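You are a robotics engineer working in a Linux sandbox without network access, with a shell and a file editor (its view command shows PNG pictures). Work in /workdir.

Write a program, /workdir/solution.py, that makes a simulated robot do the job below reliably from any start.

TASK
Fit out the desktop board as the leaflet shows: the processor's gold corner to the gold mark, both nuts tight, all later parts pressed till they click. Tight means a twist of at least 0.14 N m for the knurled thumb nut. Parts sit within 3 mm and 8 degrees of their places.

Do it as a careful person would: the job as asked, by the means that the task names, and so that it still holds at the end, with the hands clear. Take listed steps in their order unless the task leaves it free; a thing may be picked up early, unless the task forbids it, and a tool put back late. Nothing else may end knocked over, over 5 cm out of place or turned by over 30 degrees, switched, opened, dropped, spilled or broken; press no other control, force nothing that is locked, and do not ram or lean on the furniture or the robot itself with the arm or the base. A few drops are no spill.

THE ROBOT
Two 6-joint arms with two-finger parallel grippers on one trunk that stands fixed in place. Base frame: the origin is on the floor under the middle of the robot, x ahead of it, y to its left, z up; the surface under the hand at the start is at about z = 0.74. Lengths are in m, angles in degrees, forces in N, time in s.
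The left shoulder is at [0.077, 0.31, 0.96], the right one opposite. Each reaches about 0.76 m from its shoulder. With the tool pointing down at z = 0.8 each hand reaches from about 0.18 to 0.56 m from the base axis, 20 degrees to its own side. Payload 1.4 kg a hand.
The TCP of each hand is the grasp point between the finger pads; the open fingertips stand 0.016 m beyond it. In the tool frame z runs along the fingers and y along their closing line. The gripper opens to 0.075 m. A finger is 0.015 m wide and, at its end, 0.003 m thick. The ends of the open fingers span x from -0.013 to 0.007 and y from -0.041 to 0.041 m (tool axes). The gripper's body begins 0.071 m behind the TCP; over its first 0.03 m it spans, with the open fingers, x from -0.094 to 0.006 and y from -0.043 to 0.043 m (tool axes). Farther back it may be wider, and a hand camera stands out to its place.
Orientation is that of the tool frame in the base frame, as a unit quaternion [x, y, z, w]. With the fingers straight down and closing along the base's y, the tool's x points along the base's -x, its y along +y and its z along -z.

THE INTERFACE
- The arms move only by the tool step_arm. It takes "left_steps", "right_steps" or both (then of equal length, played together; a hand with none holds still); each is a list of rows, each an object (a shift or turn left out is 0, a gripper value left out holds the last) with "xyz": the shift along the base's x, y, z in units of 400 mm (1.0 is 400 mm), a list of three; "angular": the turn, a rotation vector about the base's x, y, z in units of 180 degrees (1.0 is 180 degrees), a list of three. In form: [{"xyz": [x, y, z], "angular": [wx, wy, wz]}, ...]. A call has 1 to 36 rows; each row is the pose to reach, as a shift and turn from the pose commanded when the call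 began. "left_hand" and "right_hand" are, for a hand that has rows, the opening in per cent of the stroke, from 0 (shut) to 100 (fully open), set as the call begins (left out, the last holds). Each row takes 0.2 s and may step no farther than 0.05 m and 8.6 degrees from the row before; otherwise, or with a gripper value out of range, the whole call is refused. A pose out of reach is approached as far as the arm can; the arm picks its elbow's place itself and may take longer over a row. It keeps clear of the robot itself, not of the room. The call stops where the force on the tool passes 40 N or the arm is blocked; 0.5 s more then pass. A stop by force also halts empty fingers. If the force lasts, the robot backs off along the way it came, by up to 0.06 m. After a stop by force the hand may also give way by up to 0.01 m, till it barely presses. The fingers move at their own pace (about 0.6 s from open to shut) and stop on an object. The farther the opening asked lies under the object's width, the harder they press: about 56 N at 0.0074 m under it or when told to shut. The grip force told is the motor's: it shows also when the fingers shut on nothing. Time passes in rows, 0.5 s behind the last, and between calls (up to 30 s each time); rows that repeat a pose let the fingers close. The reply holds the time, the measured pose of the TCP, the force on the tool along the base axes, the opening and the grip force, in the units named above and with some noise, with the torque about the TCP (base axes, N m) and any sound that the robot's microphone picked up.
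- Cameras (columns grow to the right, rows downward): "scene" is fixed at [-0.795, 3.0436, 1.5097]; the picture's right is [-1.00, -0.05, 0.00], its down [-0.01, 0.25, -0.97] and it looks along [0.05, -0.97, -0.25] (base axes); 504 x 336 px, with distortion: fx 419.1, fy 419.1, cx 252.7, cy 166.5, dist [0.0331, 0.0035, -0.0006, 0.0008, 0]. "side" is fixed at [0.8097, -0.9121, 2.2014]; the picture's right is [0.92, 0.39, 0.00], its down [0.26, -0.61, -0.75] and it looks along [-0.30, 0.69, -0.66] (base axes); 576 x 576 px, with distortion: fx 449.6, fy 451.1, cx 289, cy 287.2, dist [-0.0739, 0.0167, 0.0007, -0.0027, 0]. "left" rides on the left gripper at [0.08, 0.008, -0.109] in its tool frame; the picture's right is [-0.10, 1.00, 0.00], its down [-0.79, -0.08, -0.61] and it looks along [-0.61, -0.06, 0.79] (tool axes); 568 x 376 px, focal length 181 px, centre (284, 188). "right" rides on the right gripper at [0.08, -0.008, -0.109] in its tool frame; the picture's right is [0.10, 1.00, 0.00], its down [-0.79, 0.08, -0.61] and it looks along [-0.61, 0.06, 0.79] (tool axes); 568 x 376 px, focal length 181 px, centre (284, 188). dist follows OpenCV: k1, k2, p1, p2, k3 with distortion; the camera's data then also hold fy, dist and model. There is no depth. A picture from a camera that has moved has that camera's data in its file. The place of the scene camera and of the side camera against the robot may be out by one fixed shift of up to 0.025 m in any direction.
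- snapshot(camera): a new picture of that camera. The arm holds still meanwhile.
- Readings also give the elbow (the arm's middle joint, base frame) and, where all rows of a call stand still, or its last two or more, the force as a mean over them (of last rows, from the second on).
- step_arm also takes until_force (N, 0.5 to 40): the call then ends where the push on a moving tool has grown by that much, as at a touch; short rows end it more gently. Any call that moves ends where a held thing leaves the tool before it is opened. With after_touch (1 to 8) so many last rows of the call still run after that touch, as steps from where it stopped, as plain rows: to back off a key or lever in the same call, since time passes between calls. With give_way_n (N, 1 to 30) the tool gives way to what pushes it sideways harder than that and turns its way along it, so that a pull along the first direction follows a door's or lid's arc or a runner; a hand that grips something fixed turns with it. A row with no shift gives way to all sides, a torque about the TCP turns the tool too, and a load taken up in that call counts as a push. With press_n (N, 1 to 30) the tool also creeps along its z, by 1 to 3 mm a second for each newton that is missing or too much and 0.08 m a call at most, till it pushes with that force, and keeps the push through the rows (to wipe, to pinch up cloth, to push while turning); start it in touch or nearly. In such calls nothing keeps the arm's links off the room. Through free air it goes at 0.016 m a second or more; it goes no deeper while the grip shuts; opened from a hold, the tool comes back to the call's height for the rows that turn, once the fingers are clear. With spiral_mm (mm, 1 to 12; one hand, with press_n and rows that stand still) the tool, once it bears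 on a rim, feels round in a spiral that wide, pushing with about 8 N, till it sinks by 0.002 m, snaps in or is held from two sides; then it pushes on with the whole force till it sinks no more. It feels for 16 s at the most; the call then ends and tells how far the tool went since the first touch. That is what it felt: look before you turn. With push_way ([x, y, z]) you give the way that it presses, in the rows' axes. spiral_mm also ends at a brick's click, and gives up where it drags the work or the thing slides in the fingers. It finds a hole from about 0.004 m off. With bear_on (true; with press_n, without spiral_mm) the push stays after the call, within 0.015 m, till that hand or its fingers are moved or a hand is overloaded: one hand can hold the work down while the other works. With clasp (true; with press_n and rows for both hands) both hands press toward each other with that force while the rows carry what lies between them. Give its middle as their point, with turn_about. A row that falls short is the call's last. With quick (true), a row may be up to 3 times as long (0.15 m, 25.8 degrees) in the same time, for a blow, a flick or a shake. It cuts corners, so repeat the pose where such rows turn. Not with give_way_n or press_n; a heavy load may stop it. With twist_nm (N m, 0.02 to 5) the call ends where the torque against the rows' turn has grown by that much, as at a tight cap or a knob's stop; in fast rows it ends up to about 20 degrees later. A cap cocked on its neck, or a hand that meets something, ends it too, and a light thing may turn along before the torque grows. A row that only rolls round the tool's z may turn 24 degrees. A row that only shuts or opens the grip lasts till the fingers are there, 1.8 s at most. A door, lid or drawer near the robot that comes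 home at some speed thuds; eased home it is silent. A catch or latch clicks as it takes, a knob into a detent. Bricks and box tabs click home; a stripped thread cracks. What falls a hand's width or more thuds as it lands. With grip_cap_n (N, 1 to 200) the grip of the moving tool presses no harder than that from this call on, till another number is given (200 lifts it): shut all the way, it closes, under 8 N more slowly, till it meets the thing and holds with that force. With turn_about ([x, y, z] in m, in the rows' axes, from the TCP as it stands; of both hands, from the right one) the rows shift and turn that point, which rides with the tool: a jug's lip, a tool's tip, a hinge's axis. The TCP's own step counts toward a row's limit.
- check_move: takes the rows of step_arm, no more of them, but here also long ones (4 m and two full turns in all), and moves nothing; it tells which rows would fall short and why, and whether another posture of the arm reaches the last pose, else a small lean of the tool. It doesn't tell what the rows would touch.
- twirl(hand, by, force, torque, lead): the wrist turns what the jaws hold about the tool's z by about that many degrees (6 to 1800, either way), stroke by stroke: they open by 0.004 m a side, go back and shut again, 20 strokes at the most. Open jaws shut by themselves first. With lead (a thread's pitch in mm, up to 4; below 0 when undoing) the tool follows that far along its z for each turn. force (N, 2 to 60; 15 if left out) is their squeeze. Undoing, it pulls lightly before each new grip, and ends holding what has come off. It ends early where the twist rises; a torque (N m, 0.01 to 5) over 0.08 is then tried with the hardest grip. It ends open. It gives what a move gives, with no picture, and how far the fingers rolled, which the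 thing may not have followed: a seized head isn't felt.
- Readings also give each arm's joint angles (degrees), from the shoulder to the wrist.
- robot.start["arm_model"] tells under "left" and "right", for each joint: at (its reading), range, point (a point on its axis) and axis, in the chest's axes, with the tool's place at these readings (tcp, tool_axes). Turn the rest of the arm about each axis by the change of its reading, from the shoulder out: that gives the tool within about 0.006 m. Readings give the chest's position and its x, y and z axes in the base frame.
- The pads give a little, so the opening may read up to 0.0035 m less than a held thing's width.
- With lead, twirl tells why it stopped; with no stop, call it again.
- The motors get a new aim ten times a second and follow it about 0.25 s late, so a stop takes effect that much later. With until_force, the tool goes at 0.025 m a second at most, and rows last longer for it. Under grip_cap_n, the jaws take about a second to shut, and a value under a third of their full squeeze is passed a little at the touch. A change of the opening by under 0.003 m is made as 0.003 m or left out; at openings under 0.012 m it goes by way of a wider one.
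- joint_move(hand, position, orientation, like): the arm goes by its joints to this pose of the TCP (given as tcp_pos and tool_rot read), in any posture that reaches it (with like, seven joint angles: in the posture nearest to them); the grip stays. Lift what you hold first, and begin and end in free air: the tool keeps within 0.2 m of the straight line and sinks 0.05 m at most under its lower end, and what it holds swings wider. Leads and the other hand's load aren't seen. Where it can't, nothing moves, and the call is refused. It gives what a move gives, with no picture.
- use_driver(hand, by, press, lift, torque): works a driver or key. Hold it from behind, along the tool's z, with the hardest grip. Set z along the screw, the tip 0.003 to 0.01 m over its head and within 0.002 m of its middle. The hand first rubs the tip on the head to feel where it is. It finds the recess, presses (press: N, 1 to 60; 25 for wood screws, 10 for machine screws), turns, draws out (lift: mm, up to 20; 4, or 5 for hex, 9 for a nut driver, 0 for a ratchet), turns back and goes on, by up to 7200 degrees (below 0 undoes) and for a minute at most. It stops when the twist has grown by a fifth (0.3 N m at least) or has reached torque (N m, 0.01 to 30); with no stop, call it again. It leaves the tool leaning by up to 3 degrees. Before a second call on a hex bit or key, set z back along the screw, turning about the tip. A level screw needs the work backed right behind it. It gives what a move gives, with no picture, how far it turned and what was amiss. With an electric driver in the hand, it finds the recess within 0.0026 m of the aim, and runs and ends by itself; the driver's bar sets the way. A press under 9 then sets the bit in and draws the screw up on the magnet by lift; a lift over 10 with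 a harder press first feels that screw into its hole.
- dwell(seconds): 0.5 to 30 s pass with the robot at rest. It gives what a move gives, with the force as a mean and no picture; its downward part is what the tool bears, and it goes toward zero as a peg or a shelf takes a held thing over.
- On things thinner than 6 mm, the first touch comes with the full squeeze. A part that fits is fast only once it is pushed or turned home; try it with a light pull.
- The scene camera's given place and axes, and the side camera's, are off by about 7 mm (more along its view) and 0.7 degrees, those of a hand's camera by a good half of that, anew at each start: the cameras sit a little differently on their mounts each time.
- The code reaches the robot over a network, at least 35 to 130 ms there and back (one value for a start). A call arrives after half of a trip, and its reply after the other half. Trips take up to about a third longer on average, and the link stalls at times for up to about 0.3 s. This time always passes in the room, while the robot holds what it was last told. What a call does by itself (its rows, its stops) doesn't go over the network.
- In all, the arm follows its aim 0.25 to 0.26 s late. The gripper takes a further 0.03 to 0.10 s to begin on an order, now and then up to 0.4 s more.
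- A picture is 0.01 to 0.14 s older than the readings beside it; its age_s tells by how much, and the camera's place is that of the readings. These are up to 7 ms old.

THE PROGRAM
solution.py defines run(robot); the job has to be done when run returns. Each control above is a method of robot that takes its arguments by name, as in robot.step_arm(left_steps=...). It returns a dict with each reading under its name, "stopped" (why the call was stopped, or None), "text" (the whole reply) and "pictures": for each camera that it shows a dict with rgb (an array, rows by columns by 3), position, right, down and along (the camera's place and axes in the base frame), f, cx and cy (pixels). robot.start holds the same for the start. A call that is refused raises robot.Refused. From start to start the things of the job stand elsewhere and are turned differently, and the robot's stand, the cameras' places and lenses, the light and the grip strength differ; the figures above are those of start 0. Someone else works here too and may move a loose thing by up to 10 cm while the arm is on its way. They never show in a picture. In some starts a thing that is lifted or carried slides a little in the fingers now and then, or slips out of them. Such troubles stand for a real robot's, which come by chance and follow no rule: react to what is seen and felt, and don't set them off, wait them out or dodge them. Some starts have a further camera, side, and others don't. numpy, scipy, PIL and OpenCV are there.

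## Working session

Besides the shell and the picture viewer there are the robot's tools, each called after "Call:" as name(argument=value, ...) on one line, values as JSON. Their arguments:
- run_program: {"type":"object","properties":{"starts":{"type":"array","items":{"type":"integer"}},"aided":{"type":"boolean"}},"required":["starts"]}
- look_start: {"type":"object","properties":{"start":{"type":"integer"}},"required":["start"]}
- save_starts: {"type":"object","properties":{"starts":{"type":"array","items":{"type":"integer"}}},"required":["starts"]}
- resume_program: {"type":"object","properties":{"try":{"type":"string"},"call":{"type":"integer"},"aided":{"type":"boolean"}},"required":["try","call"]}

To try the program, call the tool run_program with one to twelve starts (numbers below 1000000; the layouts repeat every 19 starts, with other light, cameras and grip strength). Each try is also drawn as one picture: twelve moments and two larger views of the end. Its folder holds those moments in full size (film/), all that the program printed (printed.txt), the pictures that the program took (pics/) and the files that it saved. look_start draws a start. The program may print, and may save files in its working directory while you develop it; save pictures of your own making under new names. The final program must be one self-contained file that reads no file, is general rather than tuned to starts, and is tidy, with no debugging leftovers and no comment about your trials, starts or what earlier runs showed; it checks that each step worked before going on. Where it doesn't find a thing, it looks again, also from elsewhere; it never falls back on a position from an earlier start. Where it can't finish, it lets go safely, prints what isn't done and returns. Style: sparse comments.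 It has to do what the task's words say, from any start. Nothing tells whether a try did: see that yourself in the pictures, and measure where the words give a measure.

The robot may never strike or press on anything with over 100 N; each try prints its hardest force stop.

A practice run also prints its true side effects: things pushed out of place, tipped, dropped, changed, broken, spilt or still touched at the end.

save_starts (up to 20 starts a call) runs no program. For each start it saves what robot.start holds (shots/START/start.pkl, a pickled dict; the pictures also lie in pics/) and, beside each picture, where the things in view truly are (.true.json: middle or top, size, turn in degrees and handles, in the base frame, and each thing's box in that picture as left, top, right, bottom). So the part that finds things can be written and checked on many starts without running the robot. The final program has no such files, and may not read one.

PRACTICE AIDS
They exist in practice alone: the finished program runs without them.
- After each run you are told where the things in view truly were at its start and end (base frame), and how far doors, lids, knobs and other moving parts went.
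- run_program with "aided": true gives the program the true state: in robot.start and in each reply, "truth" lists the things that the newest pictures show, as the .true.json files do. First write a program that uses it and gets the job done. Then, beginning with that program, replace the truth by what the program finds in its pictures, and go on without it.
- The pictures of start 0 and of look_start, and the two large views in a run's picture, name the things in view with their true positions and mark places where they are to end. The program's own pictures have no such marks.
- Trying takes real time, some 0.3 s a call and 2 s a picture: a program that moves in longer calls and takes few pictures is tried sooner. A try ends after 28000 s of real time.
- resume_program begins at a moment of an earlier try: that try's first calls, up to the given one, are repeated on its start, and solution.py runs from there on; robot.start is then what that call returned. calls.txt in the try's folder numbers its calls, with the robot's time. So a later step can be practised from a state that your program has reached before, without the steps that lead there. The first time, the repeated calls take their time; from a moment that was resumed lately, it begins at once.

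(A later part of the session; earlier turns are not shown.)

```bash
cd /workdir && cat src/i_kinds.py src/k_grasp.py src/l_plan.py src/g_terrain.py
```

```text
# ---------------------------------------------------------------- the leaflet

RESTS = {'up': np.eye(3), 'front': ry(-np.pi / 2), 'back': ry(np.pi / 2), 'left': rx(-np.pi / 2), 'right': rx(np.pi / 2),
         'down': rx(np.pi)}


HOMES = {'memory stick': (0, (-75.5, 33.8, 6), (-75.5, 80.3, 6)), 'video card': (0, (144.5, 0, 6)), 'clock cell': (0, (76, -79, 5)),
         'processor': (1, (-36, 67, 13)), 'socket frame': (1, (-29, -60, 13)), 'stick drive': (1, (43, 51.5, 13)),
         'drive heat sink': (1, (47, -59, 13))}


DIAGONALS = [(1, 2, angle) for angle in (-35, -25, 25, 35)]


class Kind:
    """A kind of part. turns: how often it fits in a full turn. entry: its height over the seat at the first touch.

    Its rests are named after the side that lies below, the usual ones before the bar."""

    def __init__(self, name, solids, seats, turns, entry, rests, body=None, skews=()):
        self.name, self.model, self.turns, self.entry = name, Model(solids), turns, entry * MM
        self.seats = [pose(p=np.array(seat) * MM) for seat in seats]
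        self.skin, self.radius = Skin(self.model), norm(self.model.high - self.model.middle)
        self.rests = {name: RESTS[name] for name in rests.replace('|', '').split()}
        self.clicks = name not in ('processor', 'socket frame', 'cooler', 'thumb nut')
        self.stop = 0.005 if name == 'thumb nut' else 0
        self.usual = rests.split('|')[0].split()
        self.body, self.skews = body or [solid for solid in solids if solid.hard], skews
        self.twins = pose(rz(np.arange(turns or 24) * 2 * np.pi / (turns or 24)))
        self.hull = np.vstack([solid.corners for solid in self.body] + [self.skin.points[::4]])

    def apart(self, A, B):
        """The distance and the angle between two poses, as far as they can be told apart."""
        turned = A[:3, :3].T @ B[:3, :3]
        cosine = (np.einsum('nij,ij->n', self.twins[:, :3, :3], turned).max() - 1) / 2 if self.turns else turned[2, 2]
        return norm(apply(A, self.model.middle) - apply(B, self.model.middle)), np.arccos(min(cosine, 1))

    def lying(self, rest, yaw, at):
        """Poses on a rest, with the part's middle over the given points and its lowest corner on their level."""
        R = self.rests[rest]
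        drop = ((self.model.corners - self.model.middle) @ R[2]).min()
        R = rz(yaw) @ R
        return pose(R, at - drop * Z - R @ self.model.middle)


def leaflet():
    return [
        [Kind('processor', processor(), [(*SOCKET, 3)], 1, 2.7, 'up |', [box(40, 40, (0, 7), SILVER)])],
        [Kind('socket frame', socket_frame(), [(*SOCKET, 0)], 2, 5.7, 'up |', [box(74, 58, (0, 8), RED)])],
        [Kind('cooler', cooler(), [(*SOCKET, 10)], 2, 17.5, 'up | front')],
        [Kind('thumb nut', nut(), [(*at, 17) for at in STUDS], 0, 14.5, 'up | front down')],
        [Kind('fan', fan(), [(*SOCKET, 40)], 4, 3.5, 'up | down')],
        [Kind('square heat sink', square_sink(), [(62, 38, 1.5)], 4, 2.5, 'up | front down', [box(36, 36, (0, 15), GOLD)]),
         Kind('long heat sink', long_sink(), [(-109, 18, 1), (-109, -48, 1)], 2, 2.5, 'front | up down', [box(14, 56, (0, 24), GREY)])],
        [Kind('clock cell', cell(), [(18, 50, 1)], 2, 7.5, 'up | front'),
         Kind('stick drive', drive(), [(14, -20, 2)], 1, 7, 'up |')],
        [Kind('drive heat sink', drive_sink(), [(14, -20, 5.5)], 2, 3.5, 'up | front')],
        [Kind('memory stick', memory(), [(-42, 86, 1.5), (-42, 106, 1.5)], 1, 4.5, 'up | left right')],
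        [Kind('security module', security(), [(104, 66, 1.2)], 2, 5, 'front | up left down', None, DIAGONALS),
         Kind('buzzer', buzzer(), [(104, 102, 1)], 0, 3.3, 'front | up down'),
         Kind('start button', start_button(), [(62, 98, 1.2)], 2, 5, 'front | up left down', None, DIAGONALS),
         Kind('wireless module', wireless(), [(58, -14, 1.2)], 2, 5, 'front | up left')],
        [Kind('network card', network_card(), [(54, -70, 1.2)], 1, 5, 'front | back up')],
        [Kind('video card', video_card(), [(108, -50, 1.2)], 1, 5, 'up | front back')]]


class Part:
    """One part: its pose, if known, and how well that is known."""

    def __init__(self, kind):
        self.kind, self.model = kind, kind.model
        self.T, self.covariance, self.state = None, None, 'loose'

    @property
    def middle(self):
        return apply(self.T, self.model.middle)


# ---------------------------------------------------------------- ways to hold a part

ANCHOR = np.array([-1, 0, 12]) * MM
WIDEST = 0.0695


def finger_face():
    """Points of a finger's inner face as x, setback and z. The pad's come first, then a guard around it."""
    pad = [(x, 0, z) for z in np.arange(13.6, -9, -2) for x in np.arange(4.5, -8, -2.4)]
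    guard = [(x, 1.3, z) for z in np.arange(17, -13, -5) for x in (8, 0.88 * z - 23)] + [(x, 1.3, 17) for x in (-4, 0, 4)]
    guard += [(x, 1.3 - 0.05 * (z + 12), z) for z in np.arange(-12, -60, -9) for x in np.linspace(7, 0.88 * z - 22, 5)]
    return np.array(pad + guard) * MM, len(pad)


def anchors(low, high, narrow):
    """Places for the fingertip on a face: along its middle lines, at its corners and along its long edges."""
    insets = np.array([-1, 1.5, 4, 7, 12]) * MM
    middle, half = (low + high) / 2, (high - low) / 2
    steps = [[s * (h - inset) for inset in insets if inset < h - MM for s in (1, -1)] * (not thin)
             for h, thin in zip(half, narrow)]
    places = [(0, 0)] + [(u, 0) for u in steps[0]] + [(0, v) for v in steps[1]]
    places += [(u, v) for u in steps[0][2:8] for v in steps[1][2:8] if abs(half[0] - abs(u) - half[1] + abs(v)) < MM]
    for k in (0, 1):
        if half[k] > 0.025:
            places += [(along, across)[::1 - 2 * k] for along in half[k] * np.array([-0.6, 0.6]) for across in steps[1 - k][2::]]
    return middle + np.array(places)


class Grasps:
    """Poses of a part in the tool frame, each with the fingers' distance and a cost."""

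    def __init__(self, G, width, cost):
        self.G, self.width, self.cost = G, width, cost

    def __getitem__(self, index):
        return Grasps(self.G[index], self.width[index], self.cost[index])

    def __len__(self):
        return len(self.cost)


def grasps_of(kind):
    corners = kind.body[0].corners
    low, high = corners.min(0), corners.max(0)
    round_about = np.argmax(abs(kind.body[0].normals[-1])) if len(corners) > 16 else None
    found = []
    for axis in np.flatnonzero(high - low < WIDEST):
        across = [(axis + 1) % 3, (axis + 2) % 3]
        narrow = [round_about not in (None, axis, k) for k in across]
        places = np.tile((low + high) / 2, (len(anchors(low[across], high[across], narrow)), 1))
        places[:, across] = anchors(low[across], high[across], narrow)
        square = np.roll(np.eye(3), axis - 1, 0) @ ry(np.arange(0, 360, 5) * DEG)
        square = np.vstack([square, square @ rz(np.pi)])
        for about, skew in [(0, 0)] + [s[1:] for s in kind.skews if s[0] == axis]:
            R = turn(about, skew * DEG) @ (square[square[:, 2, 2] < -0.2] if skew else square)
            tools = pose(R[:, None], places - (R @ ANCHOR)[:, None]).reshape(-1, 4, 4)
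            found.append(close_on(kind, tools, 1.2 * bool(skew)))
    return Grasps(*[np.concatenate(a) for a in zip(*found)])


def close_on(kind, tools, extra):
    """Shuts the fingers from poses in the part's frame, and keeps the grasps that hold."""
    face, pads = finger_face()
    origins, way = np.float32(apply(tools, face * (1, 0, 1))), np.float32(tools[:, :3, 1])
    sides = np.full((2,) + origins.shape[:2], -1, np.float32)
    for solid in kind.body:
        slope = (way @ np.float32(solid.normals.T) + np.float32(1e-7)).T[..., None]
        crossings = np.moveaxis(np.float32(solid.offsets) - origins @ np.float32(solid.normals.T), -1, 0) / slope
        ends = np.where(slope > 0, crossings, 1).min(0), np.where(slope < 0, -crossings, 1).min(0)
        np.maximum(sides, np.array(ends) - np.float32(face[:, 1]), out=sides, where=ends[0] + ends[1] > 0)
    stops = sides.max(2)
    touch = (sides[..., :pads] > stops[..., None] - 0.001) & (stops[..., None] > -1)
    count, width = touch.sum(2), stops.sum(0)
    spots = touch @ face[:pads] / np.maximum(count, 1)[..., None]
    slant = (norm(spots[0] - spots[1]) - 0.002) / np.maximum(width, MM)
    G = inv(shifted(tools, way * (stops[0] - stops[1])[:, None] / 2))
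    depth = np.minimum(0.0146 - face[:pads, 2], np.minimum(0.009 - face[:pads, 0], face[:pads, 0] + 0.012))
    hold = np.minimum((touch * depth).max(2).min(0), 0.007)
    keep = (count.min(0) >= 4) & (hold > 0.0025) & (slant < 0.5) & (width < WIDEST)
    G, width, spots = G[keep], width[keep], spots.mean(0)[keep]
    lever = norm((apply(G, kind.model.middle) - spots) * (1, 0, 1))
    cost = extra + 10 / count.min(0)[keep] + ((0.007 - hold[keep]) / 0.003) ** 2 + lever / 0.04 + 2 * np.maximum(slant[keep], 0)
    outline = np.vstack([kind.model.corners[::1 + len(kind.model.corners) // 60], kind.skin.points[::12]])
    keep = hand_distance(apply(G, outline), width[:, None])[1].min(1) > 0.004
    return G[keep], width[keep], cost[keep]


# ---------------------------------------------------------------- planning

PICKING, HANDING, LETTING_GO = 0.008, 0.012, 0.005
STAND_OFF, HAND_OVER = 0.05, 2.5


def meeting_poses(side):
    """Poses of the giving hand in the air between the two arms."""
    draw = np.random.default_rng(0).uniform
    q = draw((-65, 0, -45, -70, -70, -110), (-20, 60, 50, 75, 70, 110), (120000, 6)) * DEG * (SIDE[side], 1, 1, 1, 1, 1)
    T = fk(side, q)
    return T[(abs(T[:, :3, 3] - (0.38, 0, 0.95)) < (0.09, 0.09, 0.08)).all(1) & (T[:, 2, 2] < 0.35)][:5000]


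MEETINGS = {side: meeting_poses(side) for side in SIDE}


def lack(value, enough):
    return np.maximum(1 - value / enough, 0) ** 2


def rate_stations(cal, side, grasps, poses, terrain, slack):
    """For each grasp the cost of holding the part at the best of some poses, and which pose that is."""
    cost = np.full((len(poses), len(grasps)), np.inf)
    upward = poses[:, 2, :3] @ grasps.G[:, 1:3, :3].transpose(1, 2, 0)
    at, held = np.nonzero((upward[1] < 0.05) & (abs(upward[0]) < 0.55))
    tools = poses[at] @ inv(grasps.G[held])
    room = cal.reach(side, tools)[1]
    ok = np.flatnonzero(room > 0.5 * DEG)
    fingers = opened(FINGER_BALLS, grasps.width[held[ok]] + slack)
    free = terrain.clearance(shifted(tools[ok], 0.0007 * Z), fingers[:, :40]) >= 0
    ok, fingers = ok[free], fingers[free]
    near = terrain.clearance(shifted(tools[ok], 0.003 * Z), fingers)
    far = np.minimum(terrain.clearance(tools[ok], BODY_BALLS),
                     terrain.clearance(tools[ok], opened(SLIDER_BALLS, grasps.width[held[ok]] + slack)))
    total = 2 * lack(room[ok], 9 * DEG) + 1.5 * lack(near, 0.005) + 2 * lack(far, 0.016) + 0.6 * (1 + tools[ok, 2, 2])
    cost[at[ok], held[ok]] = np.where((near > 0) & (far > 0.003), total, np.inf)
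    return cost.min(0), cost.argmin(0)


def hands_apart(first, second):
    """The least distance between two hands that hold one part, with a discount on that of their bodies."""
    gaps = []
    for one, other in ((first, second), (second, first)):
        M = np.float32(one.G @ inv(other.G))
        balls = [opened(FINGER_BALLS[:12], other.width), opened(FINGER_BALLS[::3], other.width + HANDING),
                 opened(FINGER_BALLS[1::3], other.width + HANDING), opened(SLIDER_BALLS[::3], other.width + HANDING)]
        width = np.float32(one.width)[:, None]
        fingers, body = hand_distance(apply(M, np.float32(np.concatenate(balls, 1)[..., :3])), width, HANDING)
        bodies = np.minimum(*hand_distance(apply(M, np.float32(BODY_BALLS[::2, :3])), width, HANDING)) - BODY_BALLS[::2, 3]
        gaps += [fingers.min(1), body.min(1) / 2.5, bodies.min(1) / 2.5]
    return np.min(gaps, 0)


def rate_pairs(first, second):
    facing = (first.G[:, 2, :3] * second.G[:, 2, :3]).sum(1)
    cost, ok = np.full(len(facing), np.inf), np.flatnonzero(facing < 0.55)
    if len(ok):
        gap = hands_apart(first[ok], second[ok])
        cost[ok] = np.where(gap > 0.0022, HAND_OVER + 6 * lack(gap, 0.007) + 2 * np.maximum(facing[ok], 0), np.inf)
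    return cost


def varied(cost, most):
    """Some of the cheaper choices, not all alike."""
    noisy = cost - 0.7 * np.random.default_rng(0).gumbel(size=len(cost))
    chosen = np.union1d(np.argsort(noisy)[:most], np.argsort(cost)[:most // 10])
    return chosen[np.isfinite(cost[chosen])]


class Step:
    """A grasp of one arm and what comes next: the seat, or the meeting at which the other arm takes over."""

    def __init__(self, side, grasp, cost, meeting=None, taker=None):
        self.side, self.grasp, self.cost, self.meeting, self.taker = side, grasp, cost, meeting, taker


class Planner:
    """Finds the grasps by which a part gets to its seat: one, or two or three with hand-overs in the air."""

    def __init__(self, cal, grasps, seats, terrain):
        self.cal, self.grasps, self.seats, self.terrain = cal, grasps, seats, terrain
        self.ends = {side: self.rate_seating(side, grasps)[0] + grasps.cost for side in SIDE}
        self.relays = {}

    def rate_seating(self, side, grasps):
        return rate_stations(self.cal, side, grasps, self.seats, self.terrain, LETTING_GO)

    def takers(self, side, relayed):
        """Grasps with the cost of all that follows them: the seating, or else one more hand-over."""
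        if not relayed:
            chosen = varied(self.ends[side], 250)
            return self.grasps[chosen], self.ends[side][chosen]
        if side not in self.relays:
            middle, last = varied(self.grasps.cost, 300), varied(self.ends[OTHER[side]], 70)
            i, j = np.indices((len(middle), len(last))).reshape(2, -1)
            cost = rate_pairs(self.grasps[middle[i]], self.grasps[last[j]]) + self.ends[OTHER[side]][last[j]]
            cost = cost.reshape(len(middle), -1).min(1, initial=np.inf) + self.grasps.cost[middle] + 1
            self.relays[side] = self.grasps[middle], cost
        return self.relays[side]

    def meeting(self, side, given, taken):
        """The cost of the best pose in the air for a hand-over, and the giver's pose there."""
        givers = MEETINGS[side]
        takers = givers @ (given.G[0] @ inv(taken.G[0]))
        qa, qb = self.cal.reach(side, givers), self.cal.reach(OTHER[side], takers)
        backed = self.cal.reach(OTHER[side], takers @ pose(p=-STAND_OFF * Z))[1]
        room = np.min([qa[1], qb[1], backed], 0)
        cost = 2 * lack(room, 35 * DEG) + 0.3 * (2 + givers[:, 2, 2] + takers[:, 2, 2]) + abs(givers[:, 2, 3] - 0.9) * 3
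        ok = np.argsort(np.where(room > 7 * DEG, cost, np.inf))[:min(120, (room > 7 * DEG).sum())]
        links = link_balls(side, qa[0][ok]), link_balls(OTHER[side], qb[0][ok])
        gaps = [norm(links[0][:, :, None] - links[1][:, None]).min((1, 2)) - 2 * LINK_RADIUS]
        for tools, balls in ((givers[ok], links[1]), (takers[ok], links[0])):
            gaps += [np.minimum(*hand_distance(apply(inv(tools), balls), 0.075)).min(1) - LINK_RADIUS,
                     self.terrain.clearance(shifted(tools, -0.01 * Z), hand_balls(0.075))]
        ok = ok[np.min(gaps, 0) > 0.02]
        return (cost[ok[0]], givers[ok[0]]) if len(ok) else (np.inf, None)

    def best(self, starts):
        """The best first step. starts: for each arm the grasps it can begin with, their costs, and those of seating."""
        best = Step(None, None, np.inf)
        for side, (grasps, cost, seating) in starts.items():
            k = np.argmin(cost + seating)
            if cost[k] + seating[k] < best.cost:
                best = Step(side, grasps[[k]], cost[k] + seating[k])
        for relayed in (False, True):
            for side, (grasps, cost, _) in starts.items():
                if cost.min() + (HAND_OVER + 1.5) * (1 + relayed) < best.cost:
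                    chosen = varied(cost, 250)
                    best = self.handing(side, grasps[chosen], cost[chosen], *self.takers(OTHER[side], relayed), best)
        return best

    def handing(self, side, givers, before, takers, after, best):
        total = (before[:, None] + after).ravel()
        order = np.argsort(total)[:np.isfinite(total).sum()]
        for first in range(0, len(order), 2500):
            batch = order[first:first + 2500]
            if total[batch[0]] + HAND_OVER + 1 > best.cost:
                break
            i, j = np.divmod(batch, len(after))
            cost = total[batch] + rate_pairs(givers[i], takers[j])
            for k in np.argsort(cost)[:6]:
                if cost[k] + 0.6 < best.cost:
                    extra, meeting = self.meeting(side, givers[i[[k]]], takers[j[[k]]])
                    if cost[k] + extra < best.cost:
                        best = Step(side, givers[i[[k]]], cost[k] + extra, meeting, takers[j[[k]]])
        return best


# ---------------------------------------------------------------- room for the hands

class Terrain:
    """The height of everything on the table, and how far points are from it."""

    CORNER, PITCH, SHAPE = np.array([0.08, -0.8]), 0.0015, (620, 1040)
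    RADII = np.array([0, 1.5, 3, 4.5, 7.5, 12, 18, 24, 33, 45]) * MM

    def __init__(self, things, level=TABLE_Z):
        height = np.full(self.SHAPE, level, np.float32)
        bodies = [apply(T, s.corners) for model, T in things for s in model.solids if s.hard]
        for corners in sorted(bodies, key=lambda c: c[:, 2].max()):
            if corners[:, 2].max() > level:
                outline = cv2.convexHull(np.round((corners[:, 1::-1] - self.CORNER[::-1]) / self.PITCH * 16).astype(np.int32))
                cv2.fillConvexPoly(height, outline, float(corners[:, 2].max()), shift=4)
        levels = [height]
        for step in np.round(np.diff(self.RADII) / self.PITCH).astype(int):
            levels.append(cv2.dilate(levels[-1], cv2.getStructuringElement(cv2.MORPH_ELLIPSE, (2 * step + 1,) * 2)))
        self.levels = np.stack(levels, -1)
        self.reach = np.r_[0, (self.RADII[1:] + self.RADII[:-1]) / 2].astype(np.float32)

    def heights(self, points):
        cells = np.clip(np.round((points[..., :2] - self.CORNER) / self.PITCH).astype(int), 0, np.subtract(self.SHAPE, 1))
        return self.levels[cells[..., 0], cells[..., 1]]

    def distance(self, points):
        """Negative within things."""
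        above = points[..., 2:].astype(np.float32) - self.heights(points)
        beside = np.hypot(self.reach, np.maximum(above, 0)).min(-1)
        return np.where(above[..., 0] < 0, above[..., 0], np.minimum(beside, self.RADII[-1]))

    def clearance(self, poses, balls):
        """The least distance of balls, given as x, y, z and radius, at each of the poses."""
        return (self.distance(apply(poses, balls[..., :3])) - balls[..., 3]).min(-1)


def finger_outline():
    z, back, inner, outer = np.array(FINGER)[::-1].T
    points = []
    for level in (15, 11, 7, 2, -4, -12, -21, -31, -42, -54):
        rear = np.interp(level, z, back)
        for x in np.linspace(rear, 5.5, 3 + int(-rear / 22)):
            for y in (np.interp(level, z, inner), np.interp(level, z, outer))[7 < level < 15:]:
                points += [(x, s * y, level, 0) for s in (1, -1)]
    return np.array(points) * MM


def body_outline():
    """The gripper's body, the camera with its bracket, and the wrist."""
    points = [(x, y, -71, 0) for x in np.linspace(-94, 6, 6) for y in np.linspace(-43, 43, 5)]
    points += [(x, y, -101, 0) for x in (-94, -44, 6) for y in (-44, 0, 44)]
    points += [(87, 0, -118, 19), (62, 0, -133, 10), (35, 0, -149, 10), (8, 0, -160, 14)]
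    points += [(-44 + 24 * np.cos(a), 24 * np.sin(a), z, 16) for a in np.arange(6) * np.pi / 3 for z in (-125, -165, -200)]
    return np.array(points) * MM


LINK_RADIUS = 0.05
FINGER_BALLS, BODY_BALLS = finger_outline(), body_outline()
SLIDER_BALLS = MM * np.array([(x, y, z, 0) for x in (-78, -50, -22, 6) for y in (-26, 26) for z in (-62, -76)])


def opened(balls, opening):
    return balls + np.sign(balls) * (0, 0.5, 0, 0) * np.asarray(opening)[..., None, None]


def hand_balls(opening):
    return np.vstack([opened(FINGER_BALLS, opening), opened(SLIDER_BALLS, opening), BODY_BALLS])


def hand_distance(points, opening, slack=0):
    """How far points in the tool frame are from the fingers, which may open by slack, and from the rest of the hand."""
    x, y, z = np.moveaxis(points, -1, 0) / np.float32(MM)
    y = abs(y)
    gap = y - opening / MM / 2
    outer = np.maximum(5.3 - 0.18 * z, 2.5 - 0.41 * z) + slack / MM / 2
    finger = np.max([x - 5.5, 0.66 * z - 0.75 * x - 14.9, z - 15, -76 - z, -gap, gap - outer], 0)
    body = np.max([x - 14, -94 - x, np.minimum(y - 44, gap - 26 - slack / MM / 2), z + 60, -230 - z], 0)
    camera = np.max([x - 106, -x, y - 20, z + 99, -175 - z], 0)
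    return finger * MM, np.minimum(body, camera) * MM


def link_balls(side, q):
    """Balls of LINK_RADIUS along the upper arm and the forearm."""
    origins = chain(side, q)[1]
    return np.stack([origins[..., j, :] * (1 - t) + origins[..., j + 1, :] * t
                     for j in (1, 2) for t in (0.25, 0.5, 0.75, 1)] + [origins[..., 4, :]], -2)
```

```bash
cd /workdir && cat src/j_scene.py src/h_find.py
```

```text
# ---------------------------------------------------------------- what lies where

class Scene:
    def __init__(self, board, kinds, views):
        self.board, self.views = board, list(views)
        self.parts = [Part(kind) for kind in kinds for _ in kind.seats]
        self.pads, self.walls = [], []
        self.find_ground()

    def things(self, but=()):
        return [(p.model, p.T) for p in self.parts if p.T is not None and p.state != 'held' and p not in but]

    def around(self, but=()):
        return [(BOARD, self.board)] + self.pads + self.things(but)

    def terrain(self, but=()):
        return Terrain(self.around(but) + self.walls)

    def covered(self, view):
        return view.blocked | outline_mask(view.camera, bodies_of([(BOARD, self.board)] + view.hand + self.walls), 1)

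    def backdrop(self, view):
        """The pixels that show the hand, the board or what is beyond the table."""
        if view.backdrop is None:
            sight = rays(view.camera, np.stack(np.indices((HEIGHT, WIDTH), np.float32)[::-1], -1))
            ground = view.camera[:3, 3] + sight * ((TABLE_Z - view.camera[2, 3]) / np.minimum(sight[..., 2:], -1e-6))
            ground = (ground - self.board[:3, 3]) @ self.board[:3, :2]
            within = lambda low, high: ((ground > low) & (ground < high)).all(-1)
            pads = outline_mask(view.camera, bodies_of(self.pads))
            rim = np.ones((5, 5))
            zones = (within(self.mat[0] - 0.008, self.mat[1] + 0.008) & (cv2.erode(pads, rim) == 0), cv2.dilate(pads, rim) > 0,
                     ~within(self.mat[0] + 0.008, self.mat[1] - 0.008) & (cv2.erode(pads, rim) == 0))
            view.strange = strangeness(view, zones)
            view.backdrop = self.covered(view) | ~within(*self.table)
        return view.backdrop

    def hider(self, but=()):
        bodies, masks = bodies_of(self.things(but)), {}

        def hidden(view):
            if view not in masks:
                masks[view] = self.backdrop(view) | outline_mask(view.camera, bodies, 1)
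            return masks[view]
        return hidden

    def find_ground(self):
        """Finds the mat, the two pads on it with the parts that come on them, and the leaflet behind."""
        chart = Chart(self.views, TABLE_Z + 0.003, self.covered)
        seen = [tones(v.crop((0, 0, WIDTH, HEIGHT))) for v in self.views]
        mat, pink = [chart.blend([np.float32(likeness(s, colour * 0.9, 0.35, 0.2) > -4) for s in seen]) for colour in GROUNDS[:2]]
        wood = [np.clip(-s[..., 2] / 0.07 - 1, -1, 1) for s in seen]
        local = (chart.points - self.board[:3, 3]) @ self.board[:3, :2]
        on_mat = morph(mat > 0.6, cv2.MORPH_OPEN, 0.008) & (abs(local) < (0.3, 0.5)).all(-1)
        low, high = self.mat = np.percentile(local[on_mat], (0.3, 99.7), axis=0)
        inside = ((local > low - 0.012) & (local < high + 0.012)).all(-1)
        yaws = np.arctan2(self.board[1, 0], self.board[0, 0]) + np.arange(-16, 16.1, 1) * DEG
        bare = mat + np.maximum(chart.blend(wood), 0)
        for model, s in ((RACK, 1), (PAD, -1)):
            votes = np.where(inside & (local[..., 1] * s > 0), pink, 0) - bare
            T = best_place(chart, votes, yaws, [(*np.c_[model.low, model.high][:2], 1)])
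            views = clearest(self.views, T[:3, 3], 0.1, self.covered, 3)
            covariance = spread(np.array([4, 4, 0.5]), np.array([0.05, 0.05, 1.5]))
            self.pads.append((model, Fit(model, T, covariance, views, lambda v: v.hand, rounds=(2, 1, 1)).T))
        for name, (pad, *homes) in HOMES.items():
            for part, home in zip([p for p in self.parts if p.kind.name == name], homes):
                part.T, part.state = self.pads[pad][1] @ pose(p=np.array(home) * MM), 'home'
        bodies = bodies_of(self.things())
        votes = chart.blend(wood, [outline_mask(v.camera, bodies, 3) for v in self.views])
        votes *= (local[..., 0] > high[0] + 0.004) & (abs(local[..., 1]) < 0.36)
        edge = [((-0.025, 0.05), (-0.24, 0.24), 1), ((0, 0.05), (-0.21, 0.21), -1)]
        self.walls.append((LEAFLET, best_place(chart, votes, yaws, edge)))
        self.table = low - (0.03, 0.03), high + (0.16, 0.012)
        self.on_table = ((local > self.table[0]) & (local < self.table[1])).all(-1)
        self.floor = Terrain([(BOARD, self.board)] + self.pads)

    def level(self, places):
        return self.floor.heights(places)[..., 0]

    def settle(self, kind, T):
        """Lets a part sink and tip till it rests on what lies under it."""
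        for _ in range(2):
            points, middle = apply(T, kind.hull), apply(T, kind.model.middle)
            slopes = np.c_[np.ones(len(points)), (points - middle)[:, 1::-1] * (1, -1)]
            step = linprog((1, 0, 0), -slopes, points[:, 2] - self.level(points), bounds=[(None, None)] + [(-0.2, 0.2)] * 2).x
            T = pose(rotmat([*step[1:], 0]), middle + step[0] * Z) @ shifted(T, -middle)
        return T

    def search(self, kind, views, place, reach, hidden, most=1):
        """The likeliest poses of a part within reach of a place, each with its score and the share of it that agrees."""
        views = clearest(views, place, kind.radius, hidden, 3)
        match = Match(kind.skin, views, place, 1.5 * kind.radius + reach, hidden)
        step = max(0.004, kind.radius / 5)
        offsets = np.arange(-int(reach / step), int(reach / step) + 1) * step
        at = place + np.array(list(itertools.product(offsets, offsets, [0])))
        at[:, 2] = np.minimum(self.level(at), TABLE_Z + 0.005)
        starts, odds, found = [], [], []
        for rest in kind.rests:
            turns = kind.turns if rest in ('up', 'down') else 1
            yaws = np.arange(0, 2 * np.pi / turns - 0.01, np.pi / 8) if turns else np.zeros(1)
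            poses = kind.lying(rest, yaws[:, None], at)
            score = match.rate(poses.reshape(-1, 4, 4))[0].reshape(len(yaws), -1)
            best = np.argsort(-score.max(1))[:4 + 2 * most]
            starts.append(poses[best, score.argmax(1)[best]])
            odds += [1 if rest in kind.usual else 0.8] * len(best)
        poses, scores = match.climb(np.vstack(starts), step / 2, np.pi / 16)
        for k in np.argsort(-scores * odds):
            if len(found) < most and all(kind.apart(poses[k], f[0])[1] > 25 * DEG for f in found):
                (score,), (area,) = match.rate(poses[[k]])
                (wider,), (wide_area,) = match.rate(poses[[k]], 1.35)
                score = (score - max(0, wider - score + 0.2 * (wide_area - area))) * odds[k]
                found.append((poses[k], score, score / (area + 0.05 * kind.radius ** 2)))
        return found

    def measure(self, part, T, covariance, views, rounds=(2, 1, 1)):
        around = self.around([part])
        return Fit(part.model, T, covariance, views, lambda view: view.hand + around, rounds)

    def blobs(self, views, hidden):
        """The places on the table that show something unknown, each with its size, and how well each place is seen."""
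        chart = Chart(views, TABLE_Z + 0.01, hidden)
        strange = chart.blend([v.strange for v in views]) * self.on_table
        depth = cv2.distanceTransform(np.uint8(blur(strange, 1) > 0.45), cv2.DIST_L2, 3) * chart.PITCH
        depth, found = blur(depth, 0.8), []
        while len(found) < 30 and depth.max() > 0.0022:
            _, size, _, at = cv2.minMaxLoc(depth)
            found.append((chart.points[at[::-1]].astype(float), size))
            cv2.circle(depth, at, int((0.009 + 1.5 * size) / chart.PITCH), 0, -1)
        self.debug = strange
        return found

    def find(self, parts, views):
        """Looks for parts all over the table. What explains the most is taken first."""
        for part in parts:
            part.T = None
        hidden, found = self.hider(), []
        for place, size in self.blobs(views, hidden):
            for kind in {p.kind: 0 for p in parts}:
                sizes = np.sort(kind.model.high - kind.model.low)
                if size > 0.12 * sizes[1]:
                    found.append((kind, *self.search(kind, views, place, 0.005 + 0.25 * kind.radius, hidden)[0], None))
        while found:
            best = max(found, key=lambda f: f[2] * max(f[3], 0))
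            found = [f for f in found if f is not best]
            kind, T, score, share, judged = best
            waiting = [p for p in parts if p.kind is kind and p.T is None]
            if share < 0.15 or not waiting:
                continue
            if judged is hidden:
                waiting[0].T, waiting[0].found = T, (score, share)
                hidden = self.hider()
            else:
                place = apply(T, kind.model.middle)
                if all(norm(place - p.middle) > 0.4 * (kind.radius + p.kind.radius) or p.state == 'held'
                       for p in self.parts if p.T is not None):
                    found.append((kind, *self.search(kind, views, place, 0.004, hidden)[0], hidden))


# ---------------------------------------------------------------- finding things

def tones(rgb):
    """Brightness and two colour differences, all logarithmic."""
    return np.log(np.asarray(rgb, np.float32) + 12) @ np.float32([[1 / 3, 1, 0], [1 / 3, -1, -1], [1 / 3, 0, 1]])


def likeness(seen, colour, light=0.3, gloss=0.25, noise=0.05):
    """The log-likelihood of tones for a surface of this colour."""
    tone = tones(colour)
    chroma = norm(tone[1:])
    sd = np.array([light, noise + gloss * chroma, noise + 0.05 * chroma])
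    whiten = (rx(np.arctan2(tone[2], tone[1])) / sd).astype(np.float32)
    miss = (seen - tone) @ whiten
    return -0.5 * np.einsum('...i,...i', miss, miss)


def outline_mask(camera, bodies, margin=0):
    """The pixels that convex bodies cover, each given by its corners."""
    mask = np.zeros((HEIGHT, WIDTH), np.uint8)
    for corners in bodies:
        if ((corners - camera[:3, 3]) @ camera[:3, 2]).max() > 0.004:
            cv2.fillConvexPoly(mask, cv2.convexHull(np.round(project(camera, corners) * 4).astype(np.int32)), 1, shift=2)
    return cv2.dilate(mask, np.ones((2 * margin + 1,) * 2))


def bodies_of(things):
    return [apply(T, corners) for model, T in things for corners in model.hulls]


def balance(view, cast, board):
    """Sets the view's gain so that the mat, the pads and the table have their usual colours."""
    v, u = np.mgrid[2:HEIGHT:5, 2:WIDTH:5].reshape(2, -1)
    sight = rays(view.camera, np.c_[u, v].astype(float))
    ground = view.camera[:3, 3] + sight * ((TABLE_Z - view.camera[2, 3]) / np.minimum(sight[:, 2], -1e-6))[:, None]
    ground = abs(apply(inv(board), ground)[:, :2])
    usable = (ground < (0.21, 0.4)).all(1) & (ground > 0.135).any(1) & (view.blocked[v, u] == 0)
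    pixels, gain = view.pixels[v[usable], u[usable]].astype(np.float32), cast
    for gloss in (0.3, 0.2, 0.15) if len(pixels) else ():
        fits = np.array([likeness(tones(pixels / gain), colour, 0.4, gloss) for colour in GROUNDS])
        ratios = (pixels / GROUNDS[fits.argmax(0)])[fits.max(0) > -3]
        if len(ratios) > 150:
            light = ratios.mean(1, keepdims=True)
            gain = np.median(ratios / light, 0) * np.percentile(light, 60)
    view.gain = np.float32(gain)


def strangeness(view, zones):
    """How unlike the ground each pixel is, from 0 to 1. zones: where the mat, a pad and the bare table may show."""
    image = blur(view.crop((0, 0, WIDTH, HEIGHT)), 0.5)
    seen, light = tones(image), image.mean(2)
    strange = np.ones((HEIGHT, WIDTH), np.float32)
    for zone, colour, tolerance in zip(zones, GROUNDS, (0.12, 0.1, 0.14)):
        near = np.float32(zone & (likeness(seen, colour, 0.3, 0.12, 0.04) > -3.5))[..., None]
        sums = blur(shrink(np.dstack([image * near, near]), 8), 2.5) + 0.01 * np.append(colour, np.float32(1))
        ground = cv2.resize(sums[..., :3] / sums[..., 3:], (WIDTH, HEIGHT))
        ratio = light / ground.mean(2)
        hue = norm(image - ground * ratio[..., None]) / (light + 15) / tolerance - 0.5
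        unlike = np.maximum(hue, np.maximum((0.62 - ratio) / 0.24, (ratio - 1.3) / 0.4))
        np.minimum(strange, np.maximum(unlike, 0), out=strange, where=zone)
    return strange


class Votes:
    """For the pixels of a window, how well they go with a colour: 1 if so, -1 if they show the ground."""

    def __init__(self, view, frame, hidden):
        part = np.s_[frame[1]:frame[3], frame[0]:frame[2]]
        self.seen, self.strange = tones(blur(view.crop(frame), 0.6)), view.strange[part]
        self.open = np.float32(hidden[part] == 0)

    def of(self, colour):
        light = np.interp(np.mean(colour), (50, 170), (0.55, 0.35))
        alike = np.clip(1.3 + likeness(self.seen, np.multiply(colour, 0.85), light, 0.3, 0.1) / 4, -0.6, 1)
        return (self.strange * (alike + 1) - 1) * self.open


class Skin:
    """Points spread over a model's outside, with the area, direction and colour of each."""

    def __init__(self, model):
        size = model.high - model.low
        pitch = np.sqrt((size * np.roll(size, 1)).sum() / 130)
        frame = (WIDTH // 2 - 16, HEIGHT // 2 - 16, WIDTH // 2 + 16, HEIGHT // 2 + 16)
        pixels = np.stack(np.meshgrid(np.arange(frame[0], frame[2]), np.arange(frame[1], frame[3])), -1).astype(float)
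        points, normals, colours = [], [], []
        for R in [np.eye(3), rx(np.pi)] + [turn(axis, s * np.pi / 2) for axis in (0, 1) for s in (1, -1)]:
            camera = pose(R @ rz(0.4), model.middle - R[:, 2] * (pitch * FOCAL + size @ abs(R[:, 2]) / 2))
            _, face, near, _ = render([(model, np.eye(4))], camera, frame, 1)
            points.append(camera[:3, 3] + rays(camera, pixels[face > 0]) / near[face > 0][:, None])
            normals.append(np.tile(-R[:, 2] * pitch ** 2, (len(points[-1]), 1)))
            colours.append(model.colours[face[face > 0] - 1])
        self.points, self.normals = np.vstack(points), np.vstack(normals)
        self.palette, self.shades = np.unique(np.vstack(colours), axis=0, return_inverse=True)
        self.shades = self.shades.ravel()
        self.main = self.palette[np.bincount(self.shades, np.exp(self.normals[:, 2] / pitch ** 2)).argmax()]


class Match:
    """Rates poses of one model near a place by the colours in a few views."""

    def __init__(self, skin, views, place, radius, hidden):
        self.skin, self.sheets = skin, []
        for view in views:
            frame = window(view.camera, place + radius * np.array(list(itertools.product((-1, 1), (-1, 1), (-0.4, 0.6)))), 2)
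            if min(frame[2] - frame[0], frame[3] - frame[1]) > 4:
                votes = Votes(view, frame, hidden(view))
                sheets = [blur(votes.of(colour), 0.6) for colour in skin.palette] + [votes.open]
                self.sheets.append((view.camera, frame, np.pad(sheets, ((0, 0), (1, 1), (1, 1))), sharpness(view, place)))

    def rate(self, poses, scale=1.0):
        """The area that agrees less the area that doesn't, and the whole area in sight."""
        middle = self.skin.points.mean(0)
        points = middle + scale * (self.skin.points - middle)
        score, area, weight = np.zeros(len(poses)), np.zeros(len(poses)), 1e-9
        for camera, frame, sheets, worth in self.sheets:
            M = (inv(camera) @ poses).astype(np.float32)
            local = M[:, :3, :3] @ np.float32(points.T) + M[:, :3, 3:]
            depth = np.maximum(local[:, 2], 0.004)
            u, v = [np.clip(local[:, k] / depth * FOCAL + np.float32(CENTRE[k] - frame[k] + 1.5), 0,
                            sheets.shape[2 - k] - 1).astype(np.int32) for k in (0, 1)]
            eye = apply(inv(M), np.zeros((1, 3)))[:, 0] - middle
            facing = np.maximum(np.float32(eye / norm(eye)[:, None]) @ np.float32(self.skin.normals.T), 0) * scale ** 2
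            score += worth * (facing * sheets[self.skin.shades, v, u]).sum(1)
            area += worth * (facing * sheets[-1, v, u]).sum(1)
            weight += worth
        return score / weight, area / weight

    def climb(self, poses, step, angle):
        """Moves each pose over the table to where it rates best."""
        steps = np.vstack([np.zeros(4), np.eye(4), -np.eye(4)])
        for size in (1, 1, 1, 0.5, 0.5, 0.25):
            tries = pose(rz(steps[:, 3] * angle * size) @ poses[:, None, :3, :3], 0 * X)
            centres = apply(poses, self.skin.points.mean(0, keepdims=True)) + steps[:, :3] * (1, 1, 0) * step * size
            tries[..., :3, 3] = centres - tries[..., :3, :3] @ self.skin.points.mean(0)
            score = self.rate(tries.reshape(-1, 4, 4))[0].reshape(len(poses), -1)
            poses = tries[np.arange(len(poses)), score.argmax(1)]
        return poses, score.max(1)


def sharpness(view, points):
    """Pixels to the square millimetre of ground."""
    sight = points - view.camera[:3, 3]
    depth = sight @ view.camera[:3, 2]
    return np.where(depth > 0.02, np.maximum(-sight[..., 2], 0) * (FOCAL * MM) ** 2 / np.maximum(depth, 0.02) ** 3, 0) * (
        depth / norm(sight)) ** 3


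def clearest(views, place, radius, hidden, most):
    """The views that show a place best, and wholly."""
    probes = place + radius * np.array(list(itertools.product((-0.8, 0, 0.8), (-0.8, 0, 0.8), (0, 0.4))))
    worth = np.array([sharpness(v, place) * in_sight(v, probes, hidden(v)).mean() ** 4 for v in views])
    return [views[k] for k in np.argsort(-worth)[:most] if worth[k] > 0.1 * worth.max()]


def in_sight(view, points, hidden):
    u, v = np.moveaxis(np.round(project(view.camera, points)).astype(int), -1, 0)
    inside = (u > 1) & (u < WIDTH - 2) & (v > 1) & (v < HEIGHT - 2) & ((points - view.camera[:3, 3]) @ view.camera[:3, 2] > 0.01)
    return inside & (hidden[np.where(inside, v, 0), np.where(inside, u, 0)] == 0)


class Chart:
    """Pictures laid flat on a level, for a top view of the table."""

    PITCH, SHAPE = 2 * Terrain.PITCH, (Terrain.SHAPE[0] // 2, Terrain.SHAPE[1] // 2)

    def __init__(self, views, level, hidden):
        cells = np.stack(np.indices(self.SHAPE), -1)
        self.points = np.dstack([Terrain.CORNER + cells * self.PITCH, np.full(self.SHAPE, level)]).astype(np.float32)
        self.views, self.pixels = views, [project(v.camera, self.points).astype(np.float32) for v in views]
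        self.worth = [np.float32(sharpness(v, self.points) * in_sight(v, self.points, hidden(v))) for v in views]
        self.seen = np.max(self.worth, 0)

    def blend(self, images, masks=None):
        total, weight = 0, 1e-3
        for k, (image, pixels, worth) in enumerate(zip(images, self.pixels, self.worth)):
            worth = worth if masks is None else worth * (sample(masks[k], pixels) == 0)
            total, weight = total + worth * sample(image, pixels), weight + worth
        return total / weight


def morph(mask, operation, size):
    return cv2.morphologyEx(mask.astype(np.uint8), operation, np.ones((int(size / Chart.PITCH) | 1,) * 2)) > 0


def best_place(chart, votes, yaws, boxes):
    """The pose at which rectangles, each with its x and y bounds and a weight, cover the most votes."""
    half, found = int(norm(abs(np.array([b[:2] for b in boxes])).max(2)).max() / chart.PITCH) + 2, []
    for yaw in yaws:
        kernel = np.zeros((2 * half + 1,) * 2, np.float32)
        for (a, b), (c, d), weight in boxes:
            corners = np.array([(a, c), (b, c), (b, d), (a, d)]) @ rz(yaw)[1::-1, :2].T / chart.PITCH + half
            cv2.fillConvexPoly(kernel, np.round(corners * 16).astype(np.int32), weight, shift=4)
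        _, best, _, at = cv2.minMaxLoc(cv2.filter2D(np.float32(votes), -1, kernel, borderType=cv2.BORDER_CONSTANT))
        found.append((best / abs(kernel).sum(), pose(rz(yaw), np.r_[chart.points[at[::-1]][:2], TABLE_Z])))
    return max(found, key=lambda f: f[0])[1]
```

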